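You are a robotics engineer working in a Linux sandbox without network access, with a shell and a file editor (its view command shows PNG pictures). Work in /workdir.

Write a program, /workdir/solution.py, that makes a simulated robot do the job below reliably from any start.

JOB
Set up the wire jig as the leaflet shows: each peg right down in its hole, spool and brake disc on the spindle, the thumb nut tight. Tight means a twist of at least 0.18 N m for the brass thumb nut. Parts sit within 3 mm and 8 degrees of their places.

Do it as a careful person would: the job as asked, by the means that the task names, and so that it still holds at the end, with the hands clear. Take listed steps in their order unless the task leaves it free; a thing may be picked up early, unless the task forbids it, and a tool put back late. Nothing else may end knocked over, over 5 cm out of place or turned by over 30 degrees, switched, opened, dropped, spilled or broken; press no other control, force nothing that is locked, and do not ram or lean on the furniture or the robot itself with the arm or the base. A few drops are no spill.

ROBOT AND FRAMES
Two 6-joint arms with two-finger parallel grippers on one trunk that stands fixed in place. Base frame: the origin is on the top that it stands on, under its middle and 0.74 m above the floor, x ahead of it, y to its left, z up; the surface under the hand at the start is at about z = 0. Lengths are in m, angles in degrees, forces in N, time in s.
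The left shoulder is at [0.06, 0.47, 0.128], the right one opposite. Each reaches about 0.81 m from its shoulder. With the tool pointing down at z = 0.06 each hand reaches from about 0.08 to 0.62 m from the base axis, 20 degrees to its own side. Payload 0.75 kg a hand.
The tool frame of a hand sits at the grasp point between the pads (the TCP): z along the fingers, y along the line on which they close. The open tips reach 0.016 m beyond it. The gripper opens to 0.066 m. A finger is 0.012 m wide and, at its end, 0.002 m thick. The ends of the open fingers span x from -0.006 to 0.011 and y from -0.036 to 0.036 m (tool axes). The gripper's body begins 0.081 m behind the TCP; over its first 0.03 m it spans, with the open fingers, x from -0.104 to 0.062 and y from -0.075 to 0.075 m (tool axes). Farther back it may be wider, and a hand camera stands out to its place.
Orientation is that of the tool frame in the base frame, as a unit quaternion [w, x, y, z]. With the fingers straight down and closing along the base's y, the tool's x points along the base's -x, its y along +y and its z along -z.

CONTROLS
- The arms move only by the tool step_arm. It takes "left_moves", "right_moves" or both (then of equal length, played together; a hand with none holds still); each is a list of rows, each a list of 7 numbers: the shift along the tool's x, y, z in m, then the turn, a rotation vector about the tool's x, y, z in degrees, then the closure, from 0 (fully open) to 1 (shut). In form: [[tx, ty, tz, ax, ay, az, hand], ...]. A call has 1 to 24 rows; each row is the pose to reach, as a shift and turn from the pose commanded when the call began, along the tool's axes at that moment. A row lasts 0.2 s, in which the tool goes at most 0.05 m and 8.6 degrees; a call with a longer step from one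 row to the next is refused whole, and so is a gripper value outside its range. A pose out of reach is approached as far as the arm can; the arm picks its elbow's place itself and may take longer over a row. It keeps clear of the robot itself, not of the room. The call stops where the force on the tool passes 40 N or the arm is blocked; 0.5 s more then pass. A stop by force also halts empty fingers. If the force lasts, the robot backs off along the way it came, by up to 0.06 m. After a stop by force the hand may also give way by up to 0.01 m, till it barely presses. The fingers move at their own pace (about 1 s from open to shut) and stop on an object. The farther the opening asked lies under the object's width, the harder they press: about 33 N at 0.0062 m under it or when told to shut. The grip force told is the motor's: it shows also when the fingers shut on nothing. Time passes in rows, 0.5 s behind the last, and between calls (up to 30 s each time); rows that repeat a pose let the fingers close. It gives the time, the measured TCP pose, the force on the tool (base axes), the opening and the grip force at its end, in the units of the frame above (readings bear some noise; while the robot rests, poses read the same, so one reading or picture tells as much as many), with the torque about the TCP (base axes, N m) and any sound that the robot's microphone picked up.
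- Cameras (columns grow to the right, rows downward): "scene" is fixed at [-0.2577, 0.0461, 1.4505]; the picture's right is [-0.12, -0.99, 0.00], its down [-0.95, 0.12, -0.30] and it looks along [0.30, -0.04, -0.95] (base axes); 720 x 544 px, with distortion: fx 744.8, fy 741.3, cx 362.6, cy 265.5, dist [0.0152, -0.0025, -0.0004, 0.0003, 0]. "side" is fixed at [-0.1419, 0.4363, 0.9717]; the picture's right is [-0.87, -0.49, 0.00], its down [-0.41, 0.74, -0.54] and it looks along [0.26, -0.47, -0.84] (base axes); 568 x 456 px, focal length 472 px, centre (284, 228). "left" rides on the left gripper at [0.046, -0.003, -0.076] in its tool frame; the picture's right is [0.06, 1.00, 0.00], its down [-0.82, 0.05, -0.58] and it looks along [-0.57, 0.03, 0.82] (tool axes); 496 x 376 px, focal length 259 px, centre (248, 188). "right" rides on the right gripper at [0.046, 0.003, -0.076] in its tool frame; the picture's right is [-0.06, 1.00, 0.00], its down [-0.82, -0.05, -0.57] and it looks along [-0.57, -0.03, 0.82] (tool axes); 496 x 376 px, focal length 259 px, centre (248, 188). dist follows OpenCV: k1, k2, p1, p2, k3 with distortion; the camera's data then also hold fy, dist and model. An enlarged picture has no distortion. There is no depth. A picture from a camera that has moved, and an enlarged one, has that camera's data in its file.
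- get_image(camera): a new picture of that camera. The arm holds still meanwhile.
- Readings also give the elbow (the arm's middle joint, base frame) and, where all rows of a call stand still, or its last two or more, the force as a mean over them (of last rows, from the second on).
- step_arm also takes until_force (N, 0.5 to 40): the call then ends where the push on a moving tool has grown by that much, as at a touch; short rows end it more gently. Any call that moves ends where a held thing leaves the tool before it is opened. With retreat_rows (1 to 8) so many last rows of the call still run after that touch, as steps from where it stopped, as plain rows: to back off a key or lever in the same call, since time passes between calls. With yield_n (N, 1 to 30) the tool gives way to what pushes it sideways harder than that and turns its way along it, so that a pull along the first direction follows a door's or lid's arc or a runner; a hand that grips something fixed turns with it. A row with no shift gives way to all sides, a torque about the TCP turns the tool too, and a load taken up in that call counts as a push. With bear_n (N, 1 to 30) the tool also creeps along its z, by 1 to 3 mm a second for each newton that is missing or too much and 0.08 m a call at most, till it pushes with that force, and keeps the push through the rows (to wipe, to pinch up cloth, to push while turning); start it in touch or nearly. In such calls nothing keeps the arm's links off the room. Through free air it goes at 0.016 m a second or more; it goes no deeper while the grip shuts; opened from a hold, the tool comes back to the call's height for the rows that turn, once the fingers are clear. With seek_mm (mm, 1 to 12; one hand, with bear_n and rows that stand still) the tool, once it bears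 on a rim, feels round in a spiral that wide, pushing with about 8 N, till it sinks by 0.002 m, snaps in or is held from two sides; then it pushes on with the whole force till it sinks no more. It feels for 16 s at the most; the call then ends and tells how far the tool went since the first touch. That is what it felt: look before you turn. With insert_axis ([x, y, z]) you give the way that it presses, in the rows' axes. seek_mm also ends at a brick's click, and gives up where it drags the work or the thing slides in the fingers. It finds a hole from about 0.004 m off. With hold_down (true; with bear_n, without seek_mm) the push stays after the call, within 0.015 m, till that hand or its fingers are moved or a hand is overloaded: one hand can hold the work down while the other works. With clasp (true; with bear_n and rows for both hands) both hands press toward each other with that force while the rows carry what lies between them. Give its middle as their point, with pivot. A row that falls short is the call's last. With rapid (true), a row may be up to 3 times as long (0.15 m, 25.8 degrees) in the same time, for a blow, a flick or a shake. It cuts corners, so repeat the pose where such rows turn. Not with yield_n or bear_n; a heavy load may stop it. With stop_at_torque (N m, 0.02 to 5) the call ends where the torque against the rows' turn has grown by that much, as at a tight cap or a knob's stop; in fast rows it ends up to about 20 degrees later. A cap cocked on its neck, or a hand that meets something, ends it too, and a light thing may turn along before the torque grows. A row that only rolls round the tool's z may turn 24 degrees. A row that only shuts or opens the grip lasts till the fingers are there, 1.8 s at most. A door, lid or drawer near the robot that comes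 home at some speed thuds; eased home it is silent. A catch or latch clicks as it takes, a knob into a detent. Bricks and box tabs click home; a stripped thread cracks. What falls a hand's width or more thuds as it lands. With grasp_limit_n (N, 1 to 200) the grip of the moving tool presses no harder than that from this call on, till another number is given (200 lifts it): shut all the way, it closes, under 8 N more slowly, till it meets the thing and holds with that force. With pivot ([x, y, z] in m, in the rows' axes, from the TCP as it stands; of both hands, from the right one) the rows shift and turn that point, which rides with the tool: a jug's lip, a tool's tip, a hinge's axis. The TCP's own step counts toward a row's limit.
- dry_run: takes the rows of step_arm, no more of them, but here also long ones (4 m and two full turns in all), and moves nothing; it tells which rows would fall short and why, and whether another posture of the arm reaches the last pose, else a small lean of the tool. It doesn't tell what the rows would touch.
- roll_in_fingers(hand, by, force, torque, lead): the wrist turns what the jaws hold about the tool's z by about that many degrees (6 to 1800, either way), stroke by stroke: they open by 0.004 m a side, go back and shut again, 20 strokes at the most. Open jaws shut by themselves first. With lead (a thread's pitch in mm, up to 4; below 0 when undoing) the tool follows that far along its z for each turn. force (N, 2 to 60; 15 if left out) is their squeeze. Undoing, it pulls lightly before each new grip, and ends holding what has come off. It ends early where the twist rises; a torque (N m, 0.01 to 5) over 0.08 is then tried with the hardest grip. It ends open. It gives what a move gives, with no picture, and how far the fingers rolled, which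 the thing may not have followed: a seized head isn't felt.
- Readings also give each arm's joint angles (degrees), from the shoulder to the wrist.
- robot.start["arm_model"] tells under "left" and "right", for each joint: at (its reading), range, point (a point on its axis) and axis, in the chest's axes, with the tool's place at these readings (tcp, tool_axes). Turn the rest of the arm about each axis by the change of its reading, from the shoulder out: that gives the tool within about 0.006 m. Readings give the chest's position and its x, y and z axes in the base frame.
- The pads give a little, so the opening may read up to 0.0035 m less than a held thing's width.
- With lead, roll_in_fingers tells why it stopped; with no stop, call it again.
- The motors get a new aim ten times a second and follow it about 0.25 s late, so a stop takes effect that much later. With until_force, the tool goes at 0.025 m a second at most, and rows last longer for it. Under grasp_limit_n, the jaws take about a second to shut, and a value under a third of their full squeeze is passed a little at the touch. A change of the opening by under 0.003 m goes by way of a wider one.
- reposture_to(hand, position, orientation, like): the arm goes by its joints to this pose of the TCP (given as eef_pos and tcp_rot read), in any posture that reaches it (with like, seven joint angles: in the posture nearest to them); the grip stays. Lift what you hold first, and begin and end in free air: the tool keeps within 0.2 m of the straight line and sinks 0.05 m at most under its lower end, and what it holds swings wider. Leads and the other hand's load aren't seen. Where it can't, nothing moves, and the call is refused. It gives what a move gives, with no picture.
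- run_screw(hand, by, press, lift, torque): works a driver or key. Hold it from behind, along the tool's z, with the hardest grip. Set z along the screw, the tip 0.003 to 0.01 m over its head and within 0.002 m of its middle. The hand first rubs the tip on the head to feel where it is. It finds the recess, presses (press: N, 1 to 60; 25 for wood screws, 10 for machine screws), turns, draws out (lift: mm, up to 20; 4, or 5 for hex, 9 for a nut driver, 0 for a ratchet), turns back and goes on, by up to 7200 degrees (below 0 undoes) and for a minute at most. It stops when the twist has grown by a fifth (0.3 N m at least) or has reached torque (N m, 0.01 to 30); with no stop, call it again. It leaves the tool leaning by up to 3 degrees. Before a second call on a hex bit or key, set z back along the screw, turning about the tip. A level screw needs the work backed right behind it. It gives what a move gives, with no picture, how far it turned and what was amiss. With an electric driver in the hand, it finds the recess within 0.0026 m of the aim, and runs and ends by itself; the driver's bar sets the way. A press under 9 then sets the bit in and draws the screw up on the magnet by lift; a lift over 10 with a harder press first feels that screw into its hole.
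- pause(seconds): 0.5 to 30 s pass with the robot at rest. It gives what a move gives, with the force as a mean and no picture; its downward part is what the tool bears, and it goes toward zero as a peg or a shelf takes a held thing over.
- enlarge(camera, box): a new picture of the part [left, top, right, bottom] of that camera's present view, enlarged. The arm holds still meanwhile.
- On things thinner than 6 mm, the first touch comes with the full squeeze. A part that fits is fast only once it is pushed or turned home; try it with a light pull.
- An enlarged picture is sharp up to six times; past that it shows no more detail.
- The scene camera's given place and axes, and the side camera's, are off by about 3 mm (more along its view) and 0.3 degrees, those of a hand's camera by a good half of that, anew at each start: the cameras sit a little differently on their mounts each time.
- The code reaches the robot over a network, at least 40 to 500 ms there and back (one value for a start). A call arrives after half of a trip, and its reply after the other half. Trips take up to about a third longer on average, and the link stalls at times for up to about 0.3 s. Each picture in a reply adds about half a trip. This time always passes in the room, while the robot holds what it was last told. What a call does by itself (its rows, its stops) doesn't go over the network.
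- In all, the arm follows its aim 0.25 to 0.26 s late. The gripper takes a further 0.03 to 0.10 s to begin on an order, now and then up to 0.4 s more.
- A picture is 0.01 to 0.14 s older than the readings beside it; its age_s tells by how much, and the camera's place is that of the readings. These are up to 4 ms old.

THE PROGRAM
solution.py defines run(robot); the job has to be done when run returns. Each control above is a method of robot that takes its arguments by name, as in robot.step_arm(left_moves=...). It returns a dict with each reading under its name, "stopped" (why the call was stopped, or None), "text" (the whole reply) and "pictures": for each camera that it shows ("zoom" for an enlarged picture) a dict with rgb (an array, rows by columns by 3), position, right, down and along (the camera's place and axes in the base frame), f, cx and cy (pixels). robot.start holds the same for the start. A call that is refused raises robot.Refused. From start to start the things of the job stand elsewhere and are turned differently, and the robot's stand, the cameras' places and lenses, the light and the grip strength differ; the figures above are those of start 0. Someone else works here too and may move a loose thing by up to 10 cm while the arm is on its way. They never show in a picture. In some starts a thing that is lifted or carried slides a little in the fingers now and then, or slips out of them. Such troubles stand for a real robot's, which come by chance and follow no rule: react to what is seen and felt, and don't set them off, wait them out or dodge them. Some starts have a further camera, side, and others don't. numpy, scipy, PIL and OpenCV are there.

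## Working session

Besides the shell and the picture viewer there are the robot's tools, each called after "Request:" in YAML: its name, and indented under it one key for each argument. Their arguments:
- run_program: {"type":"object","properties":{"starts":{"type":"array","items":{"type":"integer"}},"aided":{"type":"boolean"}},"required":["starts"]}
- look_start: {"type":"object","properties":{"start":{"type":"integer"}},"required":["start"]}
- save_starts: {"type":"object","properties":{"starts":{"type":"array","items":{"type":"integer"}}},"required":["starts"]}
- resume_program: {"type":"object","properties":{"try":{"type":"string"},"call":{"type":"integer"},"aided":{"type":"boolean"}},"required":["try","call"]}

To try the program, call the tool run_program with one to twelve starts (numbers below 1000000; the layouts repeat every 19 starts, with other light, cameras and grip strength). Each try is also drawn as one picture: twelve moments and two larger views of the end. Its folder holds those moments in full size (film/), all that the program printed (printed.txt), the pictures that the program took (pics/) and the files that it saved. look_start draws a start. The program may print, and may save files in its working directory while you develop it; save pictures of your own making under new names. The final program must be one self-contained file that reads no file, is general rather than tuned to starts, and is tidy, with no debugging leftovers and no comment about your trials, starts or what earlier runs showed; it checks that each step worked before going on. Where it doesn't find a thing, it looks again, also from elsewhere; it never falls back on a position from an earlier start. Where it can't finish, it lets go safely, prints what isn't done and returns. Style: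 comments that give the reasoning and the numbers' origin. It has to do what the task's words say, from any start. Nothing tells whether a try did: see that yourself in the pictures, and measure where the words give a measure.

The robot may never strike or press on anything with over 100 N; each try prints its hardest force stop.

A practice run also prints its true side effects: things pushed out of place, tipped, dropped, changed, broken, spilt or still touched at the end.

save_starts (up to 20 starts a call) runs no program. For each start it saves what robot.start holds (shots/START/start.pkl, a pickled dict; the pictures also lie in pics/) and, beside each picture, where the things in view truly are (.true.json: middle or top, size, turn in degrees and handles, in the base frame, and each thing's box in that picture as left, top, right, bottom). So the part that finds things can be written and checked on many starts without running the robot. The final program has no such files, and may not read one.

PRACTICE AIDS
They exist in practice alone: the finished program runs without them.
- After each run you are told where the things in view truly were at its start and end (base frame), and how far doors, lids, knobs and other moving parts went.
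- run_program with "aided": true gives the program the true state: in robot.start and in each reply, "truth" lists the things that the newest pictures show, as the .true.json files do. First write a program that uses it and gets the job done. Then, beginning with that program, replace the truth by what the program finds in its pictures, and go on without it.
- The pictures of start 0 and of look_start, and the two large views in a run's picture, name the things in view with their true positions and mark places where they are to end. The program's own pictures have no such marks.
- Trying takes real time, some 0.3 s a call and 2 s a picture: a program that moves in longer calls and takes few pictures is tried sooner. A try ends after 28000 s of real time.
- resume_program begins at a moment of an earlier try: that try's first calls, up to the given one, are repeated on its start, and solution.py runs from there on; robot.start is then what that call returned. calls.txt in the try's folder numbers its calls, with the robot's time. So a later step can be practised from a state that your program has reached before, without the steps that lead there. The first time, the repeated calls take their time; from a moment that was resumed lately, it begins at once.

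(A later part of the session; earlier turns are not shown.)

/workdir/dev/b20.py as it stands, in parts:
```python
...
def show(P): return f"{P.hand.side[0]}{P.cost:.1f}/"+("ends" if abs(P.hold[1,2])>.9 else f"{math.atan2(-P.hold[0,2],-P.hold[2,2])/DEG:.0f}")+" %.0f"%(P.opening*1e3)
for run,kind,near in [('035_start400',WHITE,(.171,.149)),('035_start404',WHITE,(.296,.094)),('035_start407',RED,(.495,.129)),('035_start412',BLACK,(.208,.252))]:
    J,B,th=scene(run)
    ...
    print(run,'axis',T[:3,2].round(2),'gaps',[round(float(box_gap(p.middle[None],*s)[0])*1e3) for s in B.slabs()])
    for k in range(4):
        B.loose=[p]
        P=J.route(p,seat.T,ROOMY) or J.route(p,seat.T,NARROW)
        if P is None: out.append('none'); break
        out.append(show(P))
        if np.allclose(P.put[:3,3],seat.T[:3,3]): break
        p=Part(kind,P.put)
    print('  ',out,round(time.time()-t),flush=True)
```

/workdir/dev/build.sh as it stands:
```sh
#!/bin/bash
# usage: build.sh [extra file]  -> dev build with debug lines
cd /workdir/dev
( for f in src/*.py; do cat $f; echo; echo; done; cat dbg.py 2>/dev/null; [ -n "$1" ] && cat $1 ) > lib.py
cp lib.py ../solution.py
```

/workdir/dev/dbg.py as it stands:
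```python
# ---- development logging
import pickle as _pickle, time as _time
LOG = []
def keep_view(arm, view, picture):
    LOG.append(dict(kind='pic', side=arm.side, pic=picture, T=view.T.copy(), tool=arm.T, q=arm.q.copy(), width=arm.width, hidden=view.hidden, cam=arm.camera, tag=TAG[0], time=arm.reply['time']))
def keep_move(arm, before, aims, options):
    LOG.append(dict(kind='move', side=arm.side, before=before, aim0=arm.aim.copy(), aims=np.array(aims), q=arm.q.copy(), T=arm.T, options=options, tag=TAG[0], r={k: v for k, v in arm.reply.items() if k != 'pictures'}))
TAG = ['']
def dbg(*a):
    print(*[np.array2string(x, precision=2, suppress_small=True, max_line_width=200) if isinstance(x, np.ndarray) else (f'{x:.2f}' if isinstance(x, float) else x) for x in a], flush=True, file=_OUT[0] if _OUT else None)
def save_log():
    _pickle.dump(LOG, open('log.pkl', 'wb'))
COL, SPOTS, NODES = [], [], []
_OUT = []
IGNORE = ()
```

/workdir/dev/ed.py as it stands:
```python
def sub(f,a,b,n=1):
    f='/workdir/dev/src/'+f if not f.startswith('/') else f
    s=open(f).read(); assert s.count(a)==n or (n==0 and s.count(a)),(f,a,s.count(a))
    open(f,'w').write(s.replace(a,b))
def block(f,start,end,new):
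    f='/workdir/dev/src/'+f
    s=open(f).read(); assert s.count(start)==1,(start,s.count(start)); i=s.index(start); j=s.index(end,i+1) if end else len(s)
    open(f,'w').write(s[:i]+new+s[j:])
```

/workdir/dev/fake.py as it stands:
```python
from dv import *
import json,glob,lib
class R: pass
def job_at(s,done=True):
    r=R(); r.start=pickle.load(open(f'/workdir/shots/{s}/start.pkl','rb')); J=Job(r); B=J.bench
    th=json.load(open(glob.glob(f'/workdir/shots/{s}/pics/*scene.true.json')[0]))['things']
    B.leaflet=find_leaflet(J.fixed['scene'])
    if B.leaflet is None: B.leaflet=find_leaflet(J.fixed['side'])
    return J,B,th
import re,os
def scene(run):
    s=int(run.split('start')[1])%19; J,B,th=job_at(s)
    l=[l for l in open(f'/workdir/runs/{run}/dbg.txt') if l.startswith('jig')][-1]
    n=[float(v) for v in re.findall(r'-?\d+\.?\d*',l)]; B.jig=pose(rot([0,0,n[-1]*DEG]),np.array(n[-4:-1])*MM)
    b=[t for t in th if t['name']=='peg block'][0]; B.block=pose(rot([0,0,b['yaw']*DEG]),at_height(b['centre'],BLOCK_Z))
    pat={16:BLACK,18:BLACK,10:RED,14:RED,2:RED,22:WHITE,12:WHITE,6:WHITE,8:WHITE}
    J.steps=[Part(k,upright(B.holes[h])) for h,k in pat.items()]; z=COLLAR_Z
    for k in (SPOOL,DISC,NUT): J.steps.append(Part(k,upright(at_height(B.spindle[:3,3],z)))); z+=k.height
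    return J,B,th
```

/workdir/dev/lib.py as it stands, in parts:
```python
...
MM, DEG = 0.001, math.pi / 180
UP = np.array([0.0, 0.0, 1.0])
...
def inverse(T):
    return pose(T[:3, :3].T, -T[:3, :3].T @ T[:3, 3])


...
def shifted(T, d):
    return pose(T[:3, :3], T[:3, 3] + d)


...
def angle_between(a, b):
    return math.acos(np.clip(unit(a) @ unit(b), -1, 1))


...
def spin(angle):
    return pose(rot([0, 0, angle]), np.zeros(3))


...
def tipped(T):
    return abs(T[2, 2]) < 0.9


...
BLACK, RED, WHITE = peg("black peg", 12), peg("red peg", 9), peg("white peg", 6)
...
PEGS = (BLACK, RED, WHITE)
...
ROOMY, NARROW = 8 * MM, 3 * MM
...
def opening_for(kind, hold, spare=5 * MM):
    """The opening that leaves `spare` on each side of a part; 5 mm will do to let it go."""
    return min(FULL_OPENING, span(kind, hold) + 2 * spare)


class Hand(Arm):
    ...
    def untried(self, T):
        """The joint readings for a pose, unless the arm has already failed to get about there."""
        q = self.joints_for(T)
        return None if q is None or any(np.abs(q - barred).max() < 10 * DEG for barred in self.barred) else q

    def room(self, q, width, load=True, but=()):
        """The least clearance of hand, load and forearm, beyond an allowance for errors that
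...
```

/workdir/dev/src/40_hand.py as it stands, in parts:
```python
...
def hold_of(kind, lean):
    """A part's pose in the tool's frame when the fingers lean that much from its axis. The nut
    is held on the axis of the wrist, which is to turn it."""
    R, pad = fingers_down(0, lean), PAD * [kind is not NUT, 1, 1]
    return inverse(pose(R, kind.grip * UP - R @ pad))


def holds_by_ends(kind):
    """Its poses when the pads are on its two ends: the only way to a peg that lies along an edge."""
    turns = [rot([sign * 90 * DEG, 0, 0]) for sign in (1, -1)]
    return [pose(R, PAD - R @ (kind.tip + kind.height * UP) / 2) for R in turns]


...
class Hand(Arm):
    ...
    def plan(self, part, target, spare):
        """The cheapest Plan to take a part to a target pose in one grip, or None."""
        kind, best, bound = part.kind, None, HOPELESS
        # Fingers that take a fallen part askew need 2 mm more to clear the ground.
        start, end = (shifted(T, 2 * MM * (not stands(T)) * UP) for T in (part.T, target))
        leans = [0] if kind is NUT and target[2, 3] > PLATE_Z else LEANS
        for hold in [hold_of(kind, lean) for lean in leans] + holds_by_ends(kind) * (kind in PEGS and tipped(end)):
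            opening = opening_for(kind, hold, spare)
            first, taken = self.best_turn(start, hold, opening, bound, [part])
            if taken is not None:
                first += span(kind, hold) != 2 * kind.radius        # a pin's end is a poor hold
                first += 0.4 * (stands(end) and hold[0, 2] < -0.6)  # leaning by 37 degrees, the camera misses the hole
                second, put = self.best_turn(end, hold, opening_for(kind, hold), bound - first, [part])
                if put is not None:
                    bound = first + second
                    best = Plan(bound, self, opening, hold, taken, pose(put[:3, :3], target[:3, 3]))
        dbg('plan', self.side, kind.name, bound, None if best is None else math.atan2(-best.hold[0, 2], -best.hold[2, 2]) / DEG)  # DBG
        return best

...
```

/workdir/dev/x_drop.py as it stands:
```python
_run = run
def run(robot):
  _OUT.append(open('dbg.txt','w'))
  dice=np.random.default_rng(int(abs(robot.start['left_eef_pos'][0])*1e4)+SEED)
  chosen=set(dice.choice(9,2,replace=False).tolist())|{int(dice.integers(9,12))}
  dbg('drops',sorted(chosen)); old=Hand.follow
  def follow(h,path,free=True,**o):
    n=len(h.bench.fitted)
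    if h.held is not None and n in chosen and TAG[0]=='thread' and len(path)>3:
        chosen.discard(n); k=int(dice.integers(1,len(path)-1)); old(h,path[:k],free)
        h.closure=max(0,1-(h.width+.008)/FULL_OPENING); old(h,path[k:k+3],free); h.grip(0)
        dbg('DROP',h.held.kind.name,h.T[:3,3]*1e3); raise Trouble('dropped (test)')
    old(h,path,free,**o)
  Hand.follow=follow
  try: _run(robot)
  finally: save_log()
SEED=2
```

```bash
cd /workdir/dev; python3 - <<'P'
from ed import *
sub('src/40_hand.py','''        for hold in [hold_of(kind, lean) for lean in leans] + holds_by_ends(kind) * (kind in PEGS and tipped(end)):
''','''        by_ends = holds_by_ends(kind) if kind in PEGS and tipped(end) else []
        for hold in [hold_of(kind, lean) for lean in leans] + by_ends:
''')
P
cat ed.py; ./build.sh run.py; time python3 b20.py; grep -n "def tipped" -A6 src/*.py; grep -n "def stands" -A6 src/*.py; grep -n "def lying" -A10 src/*.py
```

```text
def sub(f,a,b,n=1):
    f='/workdir/dev/src/'+f if not f.startswith('/') else f
    s=open(f).read(); assert s.count(a)==n or (n==0 and s.count(a)),(f,a,s.count(a))
    open(f,'w').write(s.replace(a,b))
def block(f,start,end,new):
    f='/workdir/dev/src/'+f
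    s=open(f).read(); assert s.count(start)==1,(start,s.count(start)); i=s.index(start); j=s.index(end,i+1) if end else len(s)
    open(f,'w').write(s[:i]+new+s[j:])
035_start400 axis [-0.06  1.    0.  ] gaps [84, 12, 70]
src/10_geom.py:104:def tipped(T):
src/10_geom.py-105-    return abs(T[2, 2]) < 0.9
src/10_geom.py-106-
src/10_geom.py-107-
src/10_geom.py-108-def box_points(low, high, spacing):
src/10_geom.py-109-    """A grid that fills a box out to its corners, no coarser than `spacing`."""
src/10_geom.py-110-    ticks = [np.linspace(a, b, math.ceil((b - a) / spacing) + 1) for a, b in zip(low, high)]
src/10_geom.py:99:def stands(T):
src/10_geom.py-100-    """Whether a part is the right way up; one that is upside down neither stands nor is tipped."""
src/10_geom.py-101-    return T[2, 2] > 0.9
src/10_geom.py-102-
src/10_geom.py-103-
src/10_geom.py-104-def tipped(T):
src/10_geom.py-105-    return abs(T[2, 2]) < 0.9
src/27_bench.py:35:def lying(kind, way, place, tilt=90 * DEG):
src/27_bench.py-36-    """The pose of a part on the ground at `place`, tilted with its top towards `way`."""
src/27_bench.py-37-    R = rot([0, 0, way]) @ rot([0, tilt, 0])
src/27_bench.py-38-    lowest = (kind.profile @ [-math.sin(tilt), math.cos(tilt)]).min()
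src/27_bench.py-39-    return pose(R, np.asarray(place) - at_height(R @ kind.middle, lowest))
src/27_bench.py-40-
src/27_bench.py-41-
src/27_bench.py-42-def on_head(kind, place):
src/27_bench.py-43-    return lying(kind, 0, place, math.pi)
src/27_bench.py-44-
src/27_bench.py-45-Traceback (most recent call last):
  File "<stdin>", line 2, in <module>
  File "/workdir/dev/ed.py", line 3, in sub
    s=open(f).read(); assert s.count(a)==n or (n==0 and s.count(a)),(f,a,s.count(a))
      ~~~~^^^
FileNotFoundError: [Errno 2] No such file or directory: '/workdir/dev/src/src/40_hand.py'
Traceback (most recent call last):
  File "/workdir/dev/b20.py", line 16, in <module>
    P=J.route(p,seat.T,ROOMY) or J.route(p,seat.T,NARROW)
      ~~~~~~~^^^^^^^^^^^^^^^^
  File "/workdir/dev/lib.py", line 1820, in route
    direct = self.best_plan(part, [seat], spare)
  File "/workdir/dev/lib.py", line 1814, in best_plan
    return cheapest(hand.plan(part, target, spare) for target in targets for hand in self.hands)
  File "/workdir/dev/lib.py", line 1208, in cheapest
    return min(filter(None, plans), key=lambda plan: plan.cost, default=None)
  File "/workdir/dev/lib.py", line 1814, in <genexpr>
    return cheapest(hand.plan(part, target, spare) for target in targets for hand in self.hands)
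                    ~~~~~~~~~^^^^^^^^^^^^^^^^^^^^^
  File "/workdir/dev/lib.py", line 1357, in plan
    for hold in [hold_of(kind, lean) for lean in leans] + holds_by_ends(kind) * (kind in PEGS and tipped(end)):
                                                          ~~~~~~~~~~~~~~~~~~~~^~~~~~~~~~~~~~~~~~~~~~~~~~~~~~~~
TypeError: can't multiply sequence by non-int of type 'numpy.bool'

real	0m5.836s
user	0m5.537s
sys	0m0.454s
```

```bash
cd /workdir/dev; cat src/22_solid.py src/27_bench.py
```

```text
# ======== Shapes, and finding them by their edges

class Solid:
    """A turned part. Its profile, as (radius, height) in mm, runs from the middle of the top
    face down the outside; height 0 is the face that it rests on. `bore` is the radius of the
    hole's mouth in the top face, `grip` the height at which the pads take it."""

    def __init__(self, name, profile, bore=0.0, grip=9):
        self.name, self.profile, self.bore, self.grip = name, np.array(profile) * MM, bore * MM, grip * MM
        self.radius, self.height = self.profile.max(0)
        self.tip = np.array([0, 0, self.profile[-1, 1]])
        self.middle, self.span = UP * self.height / 2, self.height / 2
        self.head = Solid(name, [*profile[:4], (0, 0)]) if self.tip[2] < 0 else self

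    def shown(self, T):
        """What shows of the part at rest: a standing peg has its pin in a hole."""
        return self.head if stands(T) else self

    def corners(self, T, margin):
        """The corners of a box round the part."""
        r = self.radius + margin
        return apply(T, [[x, y, z] for x in (-r, r) for y in (-r, r)
                         for z in (self.tip[2] - margin, self.height + margin)])

    def outline(self, eye):
        """Points on the edges that show from `eye`, and the edges' directions (own frame)."""
        steps = np.diff(self.profile, axis=0)
        normals = np.c_[-steps[:, 1], steps[:, 0]]
        points, tangents = [], []
        rims = [(*self.profile[k], normals[k - 1:k + 1]) for k in range(1, len(steps))]
        if self.bore:
            rims += [(self.bore, self.height, normals[:1]), (self.bore, 0, normals[-1:])]
        for r, z, faces in rims:
            a = np.linspace(0, 2 * math.pi, int(12 + r / (0.5 * MM)), endpoint=False)
            out = np.c_[np.cos(a), np.sin(a), 0 * a]
            facing = faces[:, :1] * (out @ eye - r) + faces[:, 1:] * (eye[2] - z) > 0
            points += list((r * out + z * UP)[facing.any(0)])
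            tangents += list(np.cross(UP, out)[facing.any(0)])
        level = math.hypot(*eye[:2])
        for (r, z), (dr, dz) in zip(self.profile, steps):
            if dr == 0 and dz < -4 * MM and level > r:      # a long side: its two flanks show
                for sign in (1, -1):
                    out = heading(math.atan2(eye[1], eye[0]) + sign * math.acos(r / level))
                    heights = np.arange(z - MM, z + dz, -2 * MM)
                    points += [r * out + h * UP for h in heights]
                    tangents += [UP] * len(heights)
        points, clear = np.array(points), np.ones(len(points), bool)
        slices = np.vstack([self.profile[:-1] + steps * k / 8 for k in range(8)])
        for r, z in slices:     # another slice of the part may lie between a point and the eye
            t = (z - points[:, 2]) / (eye[2] - points[:, 2])
            crossing = points + t[:, None] * (eye - points)
            clear &= (t < 1e-3) | (t > 1) | (np.hypot(*crossing[:, :2].T) > r - 0.1 * MM)
        return points[clear], np.array(tangents)[clear]


class Drawing:
    """Flat polygons, with their corners in mm, to be fitted like a Solid."""

    def __init__(self, polygons, spacing):
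        self.points, self.tangents = [], []
        for polygon in polygons:
            corners = np.c_[polygon, np.zeros(len(polygon))] * MM
            for a, b in zip(corners, np.roll(corners, -1, axis=0)):
                n = round(np.linalg.norm(b - a) / spacing)
                self.points += [a + (b - a) * (k + 0.5) / n for k in range(n)]
                self.tangents += [unit(b - a)] * n
        self.points, self.tangents = np.array(self.points), np.array(self.tangents)
        self.middle, self.span = self.points.mean(0), self.points.std(0).max()

    def outline(self, eye):
        return self.points, self.tangents


def rectangle(left, bottom, right, top):
    return [(left, bottom), (right, bottom), (right, top), (left, top)]


def peg(name, radius):
    """A head 18 mm high on a chamfered pin 11 mm long."""
    return Solid(name, [(0, 18), (radius - 1, 18), (radius, 16.9), (radius, 0),
                        (2.8, 0), (2.8, -10), (2, -11), (0, -11)])


BLACK, RED, WHITE = peg("black peg", 12), peg("red peg", 9), peg("white peg", 6)
SPOOL = Solid("spool", [(0, 26), (28, 26), (28, 23), (26.5, 23), (26.5, 3), (28, 3), (28, 0), (0, 0)], 4.3, grip=15)
# The spare spools on the table are 4 mm wider than the jig's; they are listed so as to be left alone.
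OTHER_SPOOL = Solid("spare spool", [(0, 26), (30, 26), (30, 23), (28, 23), (28, 3), (30, 3), (30, 0), (0, 0)], 4.3)
DISC = Solid("brake disc", [(0, 10), (17, 10), (18, 8.9), (18, 0), (0, 0)], 5.4, grip=7.5)
NUT = Solid("thumb nut", [(0, 14), (13, 14), (14, 13), (14, 5), (13, 4), (8, 4), (8, 0), (0, 0)], 4.3)
SPINDLE = Solid("spindle", [(0, 52), (4, 52), (4, 0), (0, 0)])
PEGS = (BLACK, RED, WHITE)
ONE_WAY_UP = (*PEGS, NUT)      # spool and disc are alike at both ends

# Scores of a fit. A part scores 0.5 to 0.9, less in deep shade; clutter reaches about 0.4.
WORTH_A_LOOK, LIKELY, SURE = 0.36, 0.45, 0.55
# ======== What stands on the table

# The pegs come in a square block with 3 x 3 holes.
BLOCK_Z, BLOCK_HALF = 0.021, 0.075
BLOCK = Drawing([rectangle(-75, -75, 75, 75)], 6 * MM)
BLOCK_HOLES = box_points([-0.05, -0.05, 0], [0.05, 0.05, 0], 0.05)

# The left arm's foot may stand at the table's very end, with a shelf right beyond it.
SHELF = np.array([[0.12, 0.57, -1], [1, 1, 1]])


class Part:
    """A Solid at a pose, with the score of the fit that found it."""

    def __init__(self, kind, T, score=1.0):
        self.kind, self.T, self.score = kind, T, score

    @property
    def middle(self):
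        return apply(self.T, self.kind.middle)

    def overlaps(self, other):
        return apart(self.middle, other.middle) < 0.9 * (self.kind.radius + other.kind.radius)


def distinct(parts):
    """The parts by falling score, without those that overlap a better one."""
    kept = []
    for part in sorted(parts, key=lambda part: -part.score):
        if not any(map(part.overlaps, kept)):
            kept.append(part)
    return kept


def lying(kind, way, place, tilt=90 * DEG):
    """The pose of a part on the ground at `place`, tilted with its top towards `way`."""
    R = rot([0, 0, way]) @ rot([0, tilt, 0])
    lowest = (kind.profile @ [-math.sin(tilt), math.cos(tilt)]).min()
    return pose(R, np.asarray(place) - at_height(R @ kind.middle, lowest))


def on_head(kind, place):
    return lying(kind, 0, place, math.pi)


def fallen(kind, place, ways):
    """Poses of a tipped part. The black peg is so wide that it also rests on its pin and its
    rim, which lie 11 mm apart along it and 10 mm across: at 48 degrees."""
    return [lying(kind, 2 * math.pi * k / ways, place, tilt * DEG)
            for tilt in ((90, 48) if kind is BLACK else (90,)) for k in range(ways)]


def coloured_like(view, kind, T):
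    """Whether the colour at that pose fits the kind, on its upper face or half way down. The
    limits are wide: a side takes on the ground's colour, and gleams make black grey."""
    around = np.median(view.colours(apply(T, kind.middle) + (kind.radius + 15 * MM) * ring(16)).mean(1))
    for height in [kind.height / 2] + [kind.height * stands(T)] * (not tipped(T)):
        r, g, b = np.median(view.colours(apply(T, 0.65 * kind.radius * ring(16) + height * UP)), 0)
        light, grey = (r + g + b) / 3 / around, max(r, g, b) < 1.6 * min(r, g, b) + 8
        COL[:] = [r, g, b, light]  # DBG
        if {BLACK: grey and light < 1.0, SPOOL: grey and light < 1.2, OTHER_SPOOL: grey and light < 1.2,
                WHITE: grey and light > 0.35, RED: r > 1.3 * g and b > 0.65 * g, DISC: b > 1.2 * r,
                NUT: g > 0.65 * r and (r > 1.3 * b or light > 1.0)}[kind]:
            return True
    return False


def refit(edges, kind, T, reach, turn=25 * DEG):
    """The best find of a part that rests as at the pose T, within `reach` of it."""
    score, T = edges.fit(kind.shown(T), T, [reach, reach, 0, 0, 0, turn * tipped(T)])
    return Part(kind, T, score * coloured_like(edges.view, kind, T))


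def box_gap(points, T, low, high):
    """Signed distances of points from a box."""
    local = apply(inverse(T), points)
    d = np.maximum(low - local, local - high)
    return np.linalg.norm(np.maximum(d, 0), axis=1) + np.minimum(d.max(1), 0)


def post_gap(points, T, radius, bottom, top):
    """Signed distances of points from a cylinder round the z axis of T."""
    x, y, z = apply(inverse(T), points).T
    side, end = np.hypot(x, y) - radius, np.maximum(bottom - z, z - top)
    return np.hypot(np.maximum(side, 0), np.maximum(end, 0)) + np.minimum(np.maximum(side, end), 0)


class Bench:
    """What stands on the table, as far as it has been seen."""

    def __init__(self, shoulders):
        self.jig = self.leaflet = self.block = None
        self.loose, self.fitted = [], []
        # The trunk is a foot, a pole that leans back and a head on it. Each arm stands on a
        # drum on a flat plate.
        self.posts = [rod([0, 0, 0], [0, 0, 0.05], 0.05), rod([0, 0, 0.05], [0, 0, 0.1], 0.032),
                      rod([0, 0, 0.06], [-0.14, 0, 0.54], 0.022), rod([-0.15, 0, 0.52], [-0.15, 0, 0.68], 0.028),
                      rod([-0.125, -0.058, 0.64], [-0.125, 0.058, 0.64], 0.043)]
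        for shoulder in shoulders:
            self.posts += [rod(at_height(shoulder, 0), at_height(shoulder, top), radius)
                           for top, radius in ((0.17, 0.058), (0.02, 0.11))]

    @property
    def holes(self):
        return apply(self.jig, GRID)

    @property
    def spindle(self):
        return pose(np.eye(3), at_height(apply(self.jig, [SPINDLE_X, 0, 0]), COLLAR_Z))

    def slabs(self):
        """The plate, the peg block and the jig's board as boxes, the highest first."""
        slabs = []
        if self.jig is not None:
            slabs += [(self.jig, [-0.086, -0.086, -1], [0.086, 0.086, 0]),
                      (self.jig, [-0.100, -0.100, -1], [0.168, 0.092, BOARD_Z - PLATE_Z])]
        if self.block is not None:
            slabs.insert(1, (self.block, [-BLOCK_HALF, -BLOCK_HALF, -1], [BLOCK_HALF, BLOCK_HALF, 0]))
        return slabs

    def gaps(self, points, but=(), slabs=True):
        """Each point's distance from the nearest thing on the table, the parts `but` left out."""
        gaps = [box_gap(points, *slab) for slab in self.slabs() if slabs]
        gaps += [box_gap(points, np.eye(4), *SHELF)] + [post_gap(points, *post) for post in self.posts]
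        gaps += [post_gap(points, part.T, part.kind.radius, part.kind.tip[2], part.kind.height)
                 for part in self.loose + self.fitted if part not in but]
        if self.jig is not None:
            gaps.append(post_gap(points, self.spindle, 0.005, 0, SPINDLE.height))
        if self.leaflet is not None:    # the sheet, and its prop behind it
            gaps.append(box_gap(points, self.leaflet, [-0.215, -0.01, -0.2], [0.215, 0.3, 0.004]))
        return np.min(gaps, axis=0)

    def level(self, place):
        """The height of the ground there."""
        for frame, low, high in self.slabs():
            if box_gap(at_height(place, 0)[None], frame, low, high)[0] < 0:
                return round(frame[2, 3] + high[2], 3)
        return 0.0

    def rest(self, view, kind, T):
        """A pose found on the table's level, moved along the line of sight onto what is there.
        The block may not be known yet, so a standing peg is taken to be in it at least."""
        middle = apply(T, kind.middle)
        pixel = view.project(middle)
        level = self.level(view.on_level(pixel, middle[2] + BLOCK_Z))
        if kind in PEGS and stands(T):
            level = max(level, BLOCK_Z)
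        return shifted(T, view.on_level(pixel, middle[2] + level) - middle)

    def clearings(self, near):
        """Places between the arms to set a part down, the roomiest and nearest first; 9 cm is
        room enough for the gripper."""
        spots = box_points([0.14, -0.34, 0], [0.44, 0.34, 0], 0.04)
        room = np.minimum(self.gaps(spots), 0.09) - 0.1 * np.linalg.norm(spots - near, axis=1)
        return spots[np.argsort(-room)]

    def veil(self, plan, arms):
        """Mark what the robot and the leaflet hide in a view from above."""
        for T, radius, bottom, top in self.posts + arms:
            plan.hide(apply(T, np.vstack([radius * ring(12) + z * UP for z in np.linspace(bottom, top, 8)])))
        if self.leaflet is not None:
            plan.hide(apply(self.leaflet, box_points([-0.21, 0, 0], [0.21, 0.297, 0], 0.05)))
        return plan

    def open_ground(self, plan):
        """The pixels of a view from above in which a loose part might show."""
        mask = 1 - plan.hidden
        taken = [(part.middle, part.kind.radius) for part in self.fitted] + [(self.spindle[:3, 3], 0.012)]
        for place, radius in taken:
            cv2.circle(mask, [int(v) for v in plan.project(place)], int(radius * plan.f[0] / plan.eye[2]), 0, -1)
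        return mask > 0

    def spot_block(self, edges):
        """The peg block's pose, or None. Pegs in its 3 x 3 holes speak for a find."""
        poses = [pose(rot([0, 0, k * 2 * DEG]), BLOCK_Z * UP) for k in range(45)]
        pegs = np.array([part.middle for part in self.loose if part.kind in PEGS])
        best, top = None, 0.56      # the jig's plate alone matches up to 0.52
        for T in edges.search(BLOCK, poses, self.open_ground(edges.view), 4):
            score, T = edges.fit(BLOCK, T, [3 * MM, 3 * MM, 0, 0, 0, 2 * DEG])
            score += 0.05 * len(match(apply(T, BLOCK_HOLES), pegs, 4 * MM)[0])
            dbg('block', score, T[:3, 3] * 1e3)  # DBG
            if score > top and apart(T[:3, 3], self.jig[:3, 3]) > 2 * BLOCK_HALF:
                best, top = T, score
        return best

    def spot(self, edges, kind, poses):
        """The parts of a kind that a view from above seems to show in one of these poses. Seen
        askew, a part's foot may be taken for its top, hence the reach of the second fit."""
        places = edges.search(kind.shown(poses[0]), poses, self.open_ground(edges.view), 14)
        parts = [refit(edges, kind, self.rest(edges.view, kind, T), 0.5 * kind.height, 15 * DEG) for T in places]
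        return [part for part in parts if part.score > WORTH_A_LOOK and not any(map(part.overlaps, self.fitted))]

    def lacking(self, wanted, least):
        """The kinds of which fewer are listed, with that score at least, than `wanted` has."""
        return [kind for kind in dict.fromkeys(wanted)
                if sum(part.kind is kind and part.score > least for part in self.loose) < wanted.count(kind)]

    def take_in(self, plan, wanted, elusive=()):
        """List the loose things that a view from above shows. `wanted` has the kind of each part
        still to be fitted. Fallen ones are sought where too few stand, and of `elusive` kinds."""
        edges = Edges(plan, blur=1.0)
        for kind in dict.fromkeys(wanted + [OTHER_SPOOL] * (SPOOL in wanted)):
            self.loose = distinct(self.loose + self.spot(edges, kind, [np.eye(4)]))
        block = self.spot_block(edges)
        self.block = self.block if block is None else block
        for kind in dict.fromkeys([*self.lacking(wanted, SURE), *elusive]):
            found = self.spot(edges, kind, fallen(kind, np.zeros(3), 24))
            if kind in ONE_WAY_UP:
                found += self.spot(edges, kind, [on_head(kind, np.zeros(3))])
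            self.loose = distinct(self.loose + found)
        dbg('loose', *[f'{p.kind.name[:3]}{p.score:.2f}({p.middle[0]*1e3:.0f},{p.middle[1]*1e3:.0f},{p.T[2,2]:.0f})' for p in self.loose])  # DBG

    def correct(self, part, seen):
        """Replace an entry by what was seen from close by, if anything. The block and its other
        pegs were listed from the same far view as a peg in it, so they are as far off."""
        self.loose.remove(part)
        if seen is None:
            return
        sunk = all(stands(T) and abs(T[2, 3] - BLOCK_Z) < MM for T in (part.T, seen.T))
        if sunk and self.level(part.middle) == BLOCK_Z:
            shift = at_height(seen.middle - part.middle, 0)
            for other in self.loose:
                other.T = shifted(other.T, shift * (self.level(other.middle) == BLOCK_Z))
            self.block = shifted(self.block, shift)
        self.loose = [other for other in self.loose if not other.overlaps(seen)] + [seen]

    def identify(self, edges, part, reach):
        """The part as a close view shows it near its listed place, or None. A far view doesn't
        tell which way up a peg or nut is, whether a peg is in a hole or balanced on its pin (it
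        looks 6 % larger then), or on which side of a step a part is, so all of these are tried.
        In deep shade a weak find will do, if it is just where a clear one was listed."""
        kind, poses = part.kind, [part.T]
        levels = {self.level(place) for place in part.middle + 0.5 * reach * ring(6)}
        grounds = [at_height(part.middle, z) for z in levels]
        for ground in grounds:
            poses.append(upright(ground - kind.tip))
            if kind in ONE_WAY_UP:
                poses.append(on_head(kind, ground))
            if kind in PEGS and ground[2] > BOARD_Z + MM:
                poses.append(upright(ground))
        finds = [refit(edges, kind, T, reach) for T in poses]
        if max(find.score for find in finds) < SURE or tipped(part.T):
            finds += [refit(edges, kind, T, reach) for ground in grounds for T in fallen(kind, ground, 8)]
        for find in finds:
            find.score *= not any(map(find.overlaps, self.fitted))
        best = max(finds, key=lambda find: find.score + 0.04 * (find is finds[0]))      # a tie goes to the listed pose
        dbg('identify', kind.name, np.array([f.score for f in finds]), (best.middle - part.middle) * 1e3, best.T[2, 2], best.T[2, 3] * 1e3)  # DBG
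        confirmed = part.score > LIKELY and best is finds[0] and apart(best.middle, part.middle) < 3 * MM
        return best if best.score > (WORTH_A_LOOK if confirmed else LIKELY) else None
```

```bash
cd /workdir/dev; python3 - <<'P'
from ed import *
sub('40_hand.py','''        for hold in [hold_of(kind, lean) for lean in leans] + holds_by_ends(kind) * (kind in PEGS and tipped(end)):
''','''        by_ends = holds_by_ends(kind) if kind in PEGS and tipped(end) else []
        for hold in [hold_of(kind, lean) for lean in leans] + by_ends:
''')
P
./build.sh run.py; time python3 b20.py
```

```text
035_start400 axis [-0.06  1.    0.  ] gaps [84, 12, 70]
   ['none'] 6
035_start404 axis [-1.    0.09  0.  ] gaps [24, 10, 10]
   ['none'] 6
035_start407 axis [-0.  1.  0.] gaps [85, 188, 77]
   ['l2.1/ends 45', 'l3.1/-40 34'] 5
035_start412 axis [0. 0. 1.] gaps [183, 9, 168]
   ['l0.9/16 40'] 0
real	0m41.394s
user	0m40.410s
sys	0m1.050s
```

```bash
cd /workdir/dev; cat > b21.py <<'P'
exec(open('b20.py').read().split("    for k in range(4):")[0].replace(",('035_start407',RED,(.495,.129)),('035_start412',BLACK,(.208,.252))",""). rstrip()+'''
    B.loose=[p]
    print('block',B.block[:3,3],math.atan2(B.block[1,0],B.block[0,0])/DEG,'peg',p.T[:3,3],p.middle)
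    for h in J.hands:
      for hold in holds_by_ends(kind):
        for k in range(24):
            T=shifted(p.T,2*MM*UP)@spin(k*15*DEG); tool=T@inverse(hold); tilt=angle_between(tool[:3,2],-UP)
            if tilt<52*DEG:
                q=h.untried(tool)
                print(h.side,k,round(tilt/DEG),tool[:3,2].round(2),None if q is None else [round(h.room(q,opening_for(kind,hold,s),load=False,but=[p])*1e3,1) for s in (ROOMY,NARROW)])
''')
P
python3 b21.py
```

```text
035_start400 axis [-0.06  1.    0.  ] gaps [84, 12, 70]
block [0.15 0.24 0.02] -69.0 peg [0.17 0.15 0.01] [0.17 0.15 0.01]
left 15 45 [ 0.71  0.05 -0.71] [np.float64(-14.2), np.float64(-11.8)]
left 16 30 [ 0.5   0.03 -0.87] [np.float64(-12.8), np.float64(-9.0)]
left 17 15 [ 0.26  0.02 -0.97] [np.float64(-10.9), np.float64(-8.7)]
left 18 0 [ 0.  0. -1.] [np.float64(-10.9), np.float64(-8.1)]
left 19 15 [-0.26 -0.02 -0.97] [np.float64(-10.8), np.float64(-6.5)]
left 20 30 [-0.5  -0.03 -0.87] [np.float64(-10.5), np.float64(-5.5)]
left 21 45 [-0.71 -0.05 -0.71] [np.float64(-10.2), np.float64(-5.2)]
left 3 45 [ 0.71  0.05 -0.71] [np.float64(-14.2), np.float64(-11.8)]
left 4 30 [ 0.5   0.03 -0.87] [np.float64(-12.8), np.float64(-9.0)]
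left 5 15 [ 0.26  0.02 -0.97] [np.float64(-10.9), np.float64(-8.7)]
left 6 0 [ 0.  0. -1.] [np.float64(-10.9), np.float64(-8.1)]
left 7 15 [-0.26 -0.02 -0.97] [np.float64(-10.8), np.float64(-6.5)]
left 8 30 [-0.5  -0.03 -0.87] [np.float64(-10.5), np.float64(-5.5)]
left 9 45 [-0.71 -0.05 -0.71] [np.float64(-13.0), np.float64(-13.0)]
right 15 45 [ 0.71  0.05 -0.71] None
right 16 30 [ 0.5   0.03 -0.87] None
right 17 15 [ 0.26  0.02 -0.97] None
right 18 0 [ 0.  0. -1.] None
right 19 15 [-0.26 -0.02 -0.97] None
right 20 30 [-0.5  -0.03 -0.87] None
right 21 45 [-0.71 -0.05 -0.71] None
right 3 45 [ 0.71  0.05 -0.71] None
right 4 30 [ 0.5   0.03 -0.87] None
right 5 15 [ 0.26  0.02 -0.97] None
right 6 0 [ 0.  0. -1.] None
right 7 15 [-0.26 -0.02 -0.97] None
right 8 30 [-0.5  -0.03 -0.87] None
right 9 45 [-0.71 -0.05 -0.71] None
035_start404 axis [-1.    0.09  0.  ] gaps [24, 10, 10]
block [0.24 0.18 0.02] -91.0 peg [0.3  0.09 0.01] [0.29 0.09 0.01]
left 15 45 [ 0.06  0.7  -0.71] [np.float64(-33.4), np.float64(-33.4)]
left 16 30 [ 0.04  0.5  -0.87] [np.float64(-4.8), np.float64(-4.7)]
left 17 15 [ 0.02  0.26 -0.97] [np.float64(-2.4), np.float64(-2.1)]
left 18 0 [-0.  0. -1.] [np.float64(-1.6), np.float64(-1.4)]
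left 19 15 [-0.02 -0.26 -0.97] [np.float64(-4.4), np.float64(-4.2)]
left 20 30 [-0.04 -0.5  -0.87] [np.float64(-8.0), np.float64(-7.7)]
left 21 45 [-0.06 -0.7  -0.71] [np.float64(-10.9), np.float64(-10.3)]
left 3 45 [ 0.06  0.7  -0.71] [np.float64(-11.4), np.float64(-11.3)]
left 4 30 [ 0.04  0.5  -0.87] [np.float64(-4.8), np.float64(-4.7)]
left 5 15 [ 0.02  0.26 -0.97] [np.float64(-2.4), np.float64(-2.1)]
left 6 0 [-0.  0. -1.] [np.float64(-1.6), np.float64(-1.4)]
left 7 15 [-0.02 -0.26 -0.97] [np.float64(-4.4), np.float64(-4.2)]
left 8 30 [-0.04 -0.5  -0.87] [np.float64(-8.0), np.float64(-7.7)]
left 9 45 [-0.06 -0.7  -0.71] [np.float64(-16.4), np.float64(-16.4)]
right 15 45 [ 0.06  0.7  -0.71] [np.float64(-33.4), np.float64(-33.4)]
right 16 30 [ 0.04  0.5  -0.87] [np.float64(-4.8), np.float64(-4.7)]
right 17 15 [ 0.02  0.26 -0.97] [np.float64(-2.4), np.float64(-2.1)]
right 18 0 [-0.  0. -1.] None
right 19 15 [-0.02 -0.26 -0.97] None
right 20 30 [-0.04 -0.5  -0.87] None
right 21 45 [-0.06 -0.7  -0.71] None
right 3 45 [ 0.06  0.7  -0.71] [np.float64(-11.4), np.float64(-11.3)]
right 4 30 [ 0.04  0.5  -0.87] [np.float64(-4.8), np.float64(-4.7)]
right 5 15 [ 0.02  0.26 -0.97] [np.float64(-2.4), np.float64(-2.1)]
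right 6 0 [-0.  0. -1.] None
right 7 15 [-0.02 -0.26 -0.97] None
right 8 30 [-0.04 -0.5  -0.87] None
right 9 45 [-0.06 -0.7  -0.71] None
```

```bash
cd /workdir/dev; python3 b9.py 033_start380 033_start383 2>&1 | tail -30; ./build.sh x_drop.py; python3 -c "
import sys; sys.path.insert(0,'/workdir'); import solution"
```

```text
033_start380 l0.0/-0 l0.0/-0 l0.0/-0 l0.3/-0 l0.1/-0 l0.0/-0 l0.0/-0 l0.0/-0 l0.0/-0 r0.1/-0 r0.4/-0 r0.0/-0
033_start383 l0.0/-0 l0.5/8 l0.0/-0 l0.9/16 l0.0/-0 l0.4/8 l0.0/-0 l0.1/-0 l0.3/-0 r0.0/-0 r0.4/-0 r0.0/-0
```

Request:
run_program:
  starts: [400,404,407,412]

```text
start 400: the program ran to its end; ended at 1224 s after 718 calls; force stops 0; side effects: none; picture: runs/036_start400/film.png
truly, at the start (base frame, m): large black peg middle [0.134, 0.288, 0.025], turned -69.0 degrees; large black peg middle [0.217, 0.213, 0.025], turned -69.0 degrees; medium red peg middle [0.105, 0.223, 0.025], turned -69.0 degrees; medium red peg middle [0.18, 0.306, 0.025], turned -69.0 degrees; medium red peg middle [0.17, 0.194, 0.025], turned -69.0 degrees; small white peg middle [0.087, 0.269, 0.025], turned -69.0 degrees; small white peg middle [0.198, 0.259, 0.025], turned -69.0 degrees; small white peg middle [0.123, 0.176, 0.025], turned -69.0 degrees; small white peg middle [0.152, 0.241, 0.025], turned -69.0 degrees; jig wire spool middle [0.061, -0.322, 0.013], turned 29.0 degrees; brake disc middle [0.253, -0.23, 0.005], turned 168.0 degrees; brass thumb nut middle [0.326, -0.271, 0.007], turned 61.0 degrees; brass wire spool middle [0.53, -0.545, 0.013], turned -90.0 degrees; copper wire spool middle [0.56, -0.465, 0.013], turned -90.0 degrees; peg block middle [0.152, 0.241, 0.011], turned -69.0 degrees
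truly, at the end (base frame, m): large black peg middle [0.257, -0.047, 0.03], turned -84.0 degrees; large black peg middle [0.257, 0.017, 0.03], turned -69.0 degrees; medium red peg middle [0.161, -0.015, 0.03], turned -69.0 degrees; medium red peg middle [0.225, -0.079, 0.03], turned -99.0 degrees; medium red peg middle [0.225, 0.049, 0.03], turned -83.0 degrees; small white peg middle [0.225, -0.015, 0.03], turned 96.0 degrees; small white peg middle [0.289, -0.015, 0.03], turned 116.0 degrees; small white peg middle [0.193, -0.047, 0.03], turned -69.0 degrees; small white peg middle [0.193, 0.017, 0.03], turned -83.0 degrees; jig wire spool middle [0.225, -0.143, 0.031], turned -1.0 degrees; brake disc middle [0.225, -0.143, 0.049], turned -177.0 degrees; brass thumb nut middle [0.225, -0.143, 0.061], turned 74.0 degrees; peg block middle [0.152, 0.241, 0.011], turned -69.0 degrees; brass wire spool middle [0.53, -0.545, 0.013], turned -90.0 degrees; copper wire spool middle [0.56, -0.465, 0.013], turned -90.0 degrees
Trouble: dropped (test).
Trouble: dropped (test).
Trouble: dropped (test).
All parts are seen in their places, and the thumb nut is tight.

start 404: the program ran to its end; ended at 1030 s after 670 calls; force stops 0; side effects: none; picture: runs/036_start404/film.png
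truly, at the start (base frame, m): large black peg middle [0.241, 0.23, 0.025], turned -91.0 degrees; large black peg middle [0.29, 0.129, 0.025], turned -91.0 degrees; medium red peg middle [0.19, 0.18, 0.025], turned -91.0 degrees; medium red peg middle [0.291, 0.229, 0.025], turned -91.0 degrees; medium red peg middle [0.24, 0.13, 0.025], turned -91.0 degrees; small white peg middle [0.191, 0.23, 0.025], turned -91.0 degrees; small white peg middle [0.29, 0.179, 0.025], turned -91.0 degrees; small white peg middle [0.19, 0.13, 0.025], turned -91.0 degrees; small white peg middle [0.24, 0.18, 0.025], turned -91.0 degrees; jig wire spool middle [0.134, -0.2, 0.013], turned -9.0 degrees; brake disc middle [0.319, -0.256, 0.005], turned -96.0 degrees; brass thumb nut middle [0.468, -0.422, 0.007], turned 8.0 degrees; leaflet middle [0.564, 0.03, 0.133], turned -97.0 degrees; peg block middle [0.24, 0.18, 0.011], turned -91.0 degrees
truly, at the end (base frame, m): large black peg middle [0.357, -0.047, 0.03], turned -91.0 degrees; large black peg middle [0.357, 0.017, 0.03], turned -90.0 degrees; medium red peg middle [0.261, -0.015, 0.03], turned -106.0 degrees; medium red peg middle [0.325, -0.079, 0.03], turned -105.0 degrees; medium red peg middle [0.325, 0.049, 0.03], turned -91.0 degrees; small white peg middle [0.325, -0.015, 0.03], turned -90.0 degrees; small white peg middle [0.389, -0.015, 0.03], turned -25.0 degrees; small white peg middle [0.293, -0.047, 0.03], turned 81.0 degrees; small white peg middle [0.293, 0.017, 0.03], turned -91.0 degrees; jig wire spool middle [0.325, -0.143, 0.031], turned -46.0 degrees; brake disc middle [0.325, -0.143, 0.049], turned -95.0 degrees; brass thumb nut middle [0.325, -0.143, 0.061], turned 34.0 degrees; peg block middle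 [0.24, 0.18, 0.011], turned -91.0 degrees
Trouble: dropped (test).
Trouble: dropped (test).
Trouble: dropped (test).
All parts are seen in their places, and the thumb nut is tight.

start 407: the program ran to its end; ended at 954 s after 674 calls; force stops 0; side effects: none; picture: runs/036_start407/film.png
truly, at the start (base frame, m): large black peg middle [0.308, 0.343, 0.025], turned -118.0 degrees; large black peg middle [0.306, 0.231, 0.025], turned -118.0 degrees; medium red peg middle [0.241, 0.322, 0.025], turned -118.0 degrees; medium red peg middle [0.353, 0.319, 0.025], turned -118.0 degrees; medium red peg middle [0.262, 0.254, 0.025], turned -118.0 degrees; small white peg middle [0.264, 0.366, 0.025], turned -118.0 degrees; small white peg middle [0.329, 0.275, 0.025], turned -118.0 degrees; small white peg middle [0.217, 0.278, 0.025], turned -118.0 degrees; small white peg middle [0.285, 0.299, 0.025], turned -118.0 degrees; jig wire spool middle [0.345, -0.213, 0.013], turned -112.0 degrees; brake disc middle [0.439, -0.269, 0.005], turned -95.0 degrees; brass thumb nut middle [0.431, -0.332, 0.007], turned 69.0 degrees; peg block middle [0.285, 0.299, 0.011], turned -118.0 degrees; brass wire spool middle [0.63, -0.495, 0.013], turned -90.0 degrees; copper wire spool middle [0.66, -0.415, 0.013], turned -90.0 degrees
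truly, at the end (base frame, m): large black peg middle [0.357, 0.067, 0.03], turned -148.0 degrees; large black peg middle [0.357, 0.003, 0.03], turned -122.0 degrees; medium red peg middle [0.325, -0.029, 0.03], turned -48.0 degrees; medium red peg middle [0.325, 0.099, 0.03], turned -148.0 degrees; medium red peg middle [0.261, 0.035, 0.03], turned -133.0 degrees; small white peg middle [0.293, 0.067, 0.03], turned -142.0 degrees; small white peg middle [0.389, 0.035, 0.03], turned -148.0 degrees; small white peg middle [0.293, 0.003, 0.03], turned -133.0 degrees; small white peg middle [0.325, 0.035, 0.03], turned -133.0 degrees; jig wire spool middle [0.325, -0.093, 0.031], turned -97.0 degrees; brake disc middle [0.325, -0.093, 0.049], turned -44.0 degrees; brass thumb nut middle [0.325, -0.093, 0.061], turned 84.0 degrees; peg block middle [0.285, 0.298, 0.011], turned -118.0 degrees
Trouble: dropped (test).
Trouble: dropped (test).
Trouble: dropped (test).
All parts are seen in their places, and the thumb nut is tight.

start 412: the program ran to its end; ended at 1223 s after 701 calls; force stops 0; side effects: none; picture: runs/036_start412/film.png
truly, at the start (base frame, m): large black peg middle [0.216, 0.268, 0.025], turned -88.0 degrees; large black peg middle [0.27, 0.17, 0.025], turned -88.0 degrees; medium red peg middle [0.168, 0.217, 0.025], turned -88.0 degrees; medium red peg middle [0.266, 0.27, 0.025], turned -88.0 degrees; medium red peg middle [0.22, 0.169, 0.025], turned -88.0 degrees; small white peg middle [0.166, 0.267, 0.025], turned -88.0 degrees; small white peg middle [0.268, 0.22, 0.025], turned -88.0 degrees; small white peg middle [0.17, 0.167, 0.025], turned -88.0 degrees; small white peg middle [0.218, 0.219, 0.025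], turned -88.0 degrees; jig wire spool middle [0.109, -0.211, 0.013], turned 26.0 degrees; brake disc middle [0.344, -0.273, 0.005], turned -96.0 degrees; brass thumb nut middle [0.389, -0.358, 0.007], turned 58.0 degrees; peg block middle [0.218, 0.219, 0.011], turned -88.0 degrees; brass wire spool middle [0.63, -0.545, 0.013], turned -90.0 degrees; copper wire spool middle [0.66, -0.465, 0.013], turned -90.0 degrees; leaflet middle [0.535, 0.068, 0.133], turned -77.0 degrees
truly, at the end (base frame, m): large black peg middle [0.357, 0.017, 0.03], turned -88.0 degrees; large black peg middle [0.357, -0.047, 0.03], turned -57.0 degrees; medium red peg middle [0.325, 0.049, 0.03], turned -87.0 degrees; medium red peg middle [0.325, -0.079, 0.03], turned -103.0 degrees; medium red peg middle [0.261, -0.015, 0.03], turned -103.0 degrees; small white peg middle [0.293, 0.017, 0.03], turned -88.0 degrees; small white peg middle [0.325, -0.015, 0.03], turned -103.0 degrees; small white peg middle [0.389, -0.015, 0.03], turned -64.0 degrees; small white peg middle [0.293, -0.047, 0.03], turned -87.0 degrees; jig wire spool middle [0.325, -0.143, 0.031], turned -6.0 degrees; brake disc middle [0.325, -0.143, 0.049], turned -81.0 degrees; brass thumb nut middle [0.325, -0.143, 0.061], turned 75.0 degrees; peg block middle [0.218, 0.218, 0.011], turned -88.0 degrees
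Trouble: dropped (test).
Trouble: dropped (test).
Trouble: the right arm was stopped: stopped in row 3 (right hand): the held thing left the tool; the commanded pose is now the measured one.
Trouble: dropped (test).
All parts are seen in their places, and the thumb nut is tight.
```

```bash
cd /workdir/runs; for s in 400 404 407 412; do echo "== $s"; grep -n "DROP\|TROUBLE\|^== .* [1-9] \|^hold" 036_start$s/dbg.txt | grep -v "^[0-9]*:hold" ; grep "^hold" 036_start$s/dbg.txt | awk '{print $NF}' | tr '\n' ' '; echo; done
```

```text
== 400
102:DROP white peg [151.54  54.22 125.67]
103:TROUBLE dropped (test) 
104:== white peg 1 350.50
146:DROP white peg [240.25  89.93 109.97]
147:TROUBLE dropped (test) 
148:== white peg 1 545.90
436:DROP thumb nut [ 282.13 -190.7    94.95]
437:TROUBLE dropped (test) 
438:== thumb nut 1 938.60
22.70 22.70 22.70 22.70 16.60 16.60 16.60 16.60 16.60 16.60 10.80 10.80 10.80 10.80 28.10 10.80 10.80 10.40 10.40 10.40 10.40 55.40 55.40 34.90 34.90 27.00 27.00 
== 404
103:DROP white peg [293.84 -50.11  78.64]
104:TROUBLE dropped (test) 
105:== white peg 1 315.10
139:DROP white peg [329.85  20.93  93.2 ]
140:TROUBLE dropped (test) 
141:== white peg 1 453.30
211:DROP spool [ 249.83 -148.97  108.17]
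212:TROUBLE dropped (test) 
213:== spool 1 650.00
22.60 22.60 22.60 22.60 16.70 16.70 16.70 16.70 16.70 16.70 10.90 10.90 10.20 10.20 10.90 10.90 10.50 10.50 10.90 10.90 55.50 55.50 34.40 34.40 26.40 26.40 
== 407
24:DROP black peg [358.72  72.31  86.51]
25:TROUBLE dropped (test) 
26:== black peg 1 80.80
80:DROP red peg [310.91 188.58 101.99]
81:TROUBLE dropped (test) 
82:== red peg 1 233.70
295:DROP thumb nut [ 402.72 -218.73   92.02]
296:TROUBLE dropped (test) 
297:== thumb nut 1 650.50
22.80 22.80 22.80 22.80 16.70 16.70 16.70 16.70 16.70 16.70 16.70 10.60 10.60 10.60 10.60 10.60 10.60 10.60 10.60 54.70 54.70 34.20 34.20 26.20 26.20 
== 412
24:DROP black peg [331.86  60.45  94.09]
25:TROUBLE dropped (test) 
26:== black peg 1 96.20
267:DROP white peg [219.81  82.62 102.98]
268:TROUBLE dropped (test) 
269:== white peg 1 580.60
314:TROUBLE the right arm was stopped: stopped in row 3 (right hand): the held thing left the tool; the commanded pose is now the measured one 
315:== spool 1 750.40
330:DROP spool [ 326.2  -149.6   122.66]
331:TROUBLE dropped (test) 
332:== spool 2 820.60
22.50 22.50 27.90 22.50 22.50 16.70 16.70 16.70 16.70 16.70 16.70 10.60 10.60 10.60 10.60 10.60 10.60 10.60 10.60 54.70 54.70 34.60 34.60 26.00 26.00 
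```

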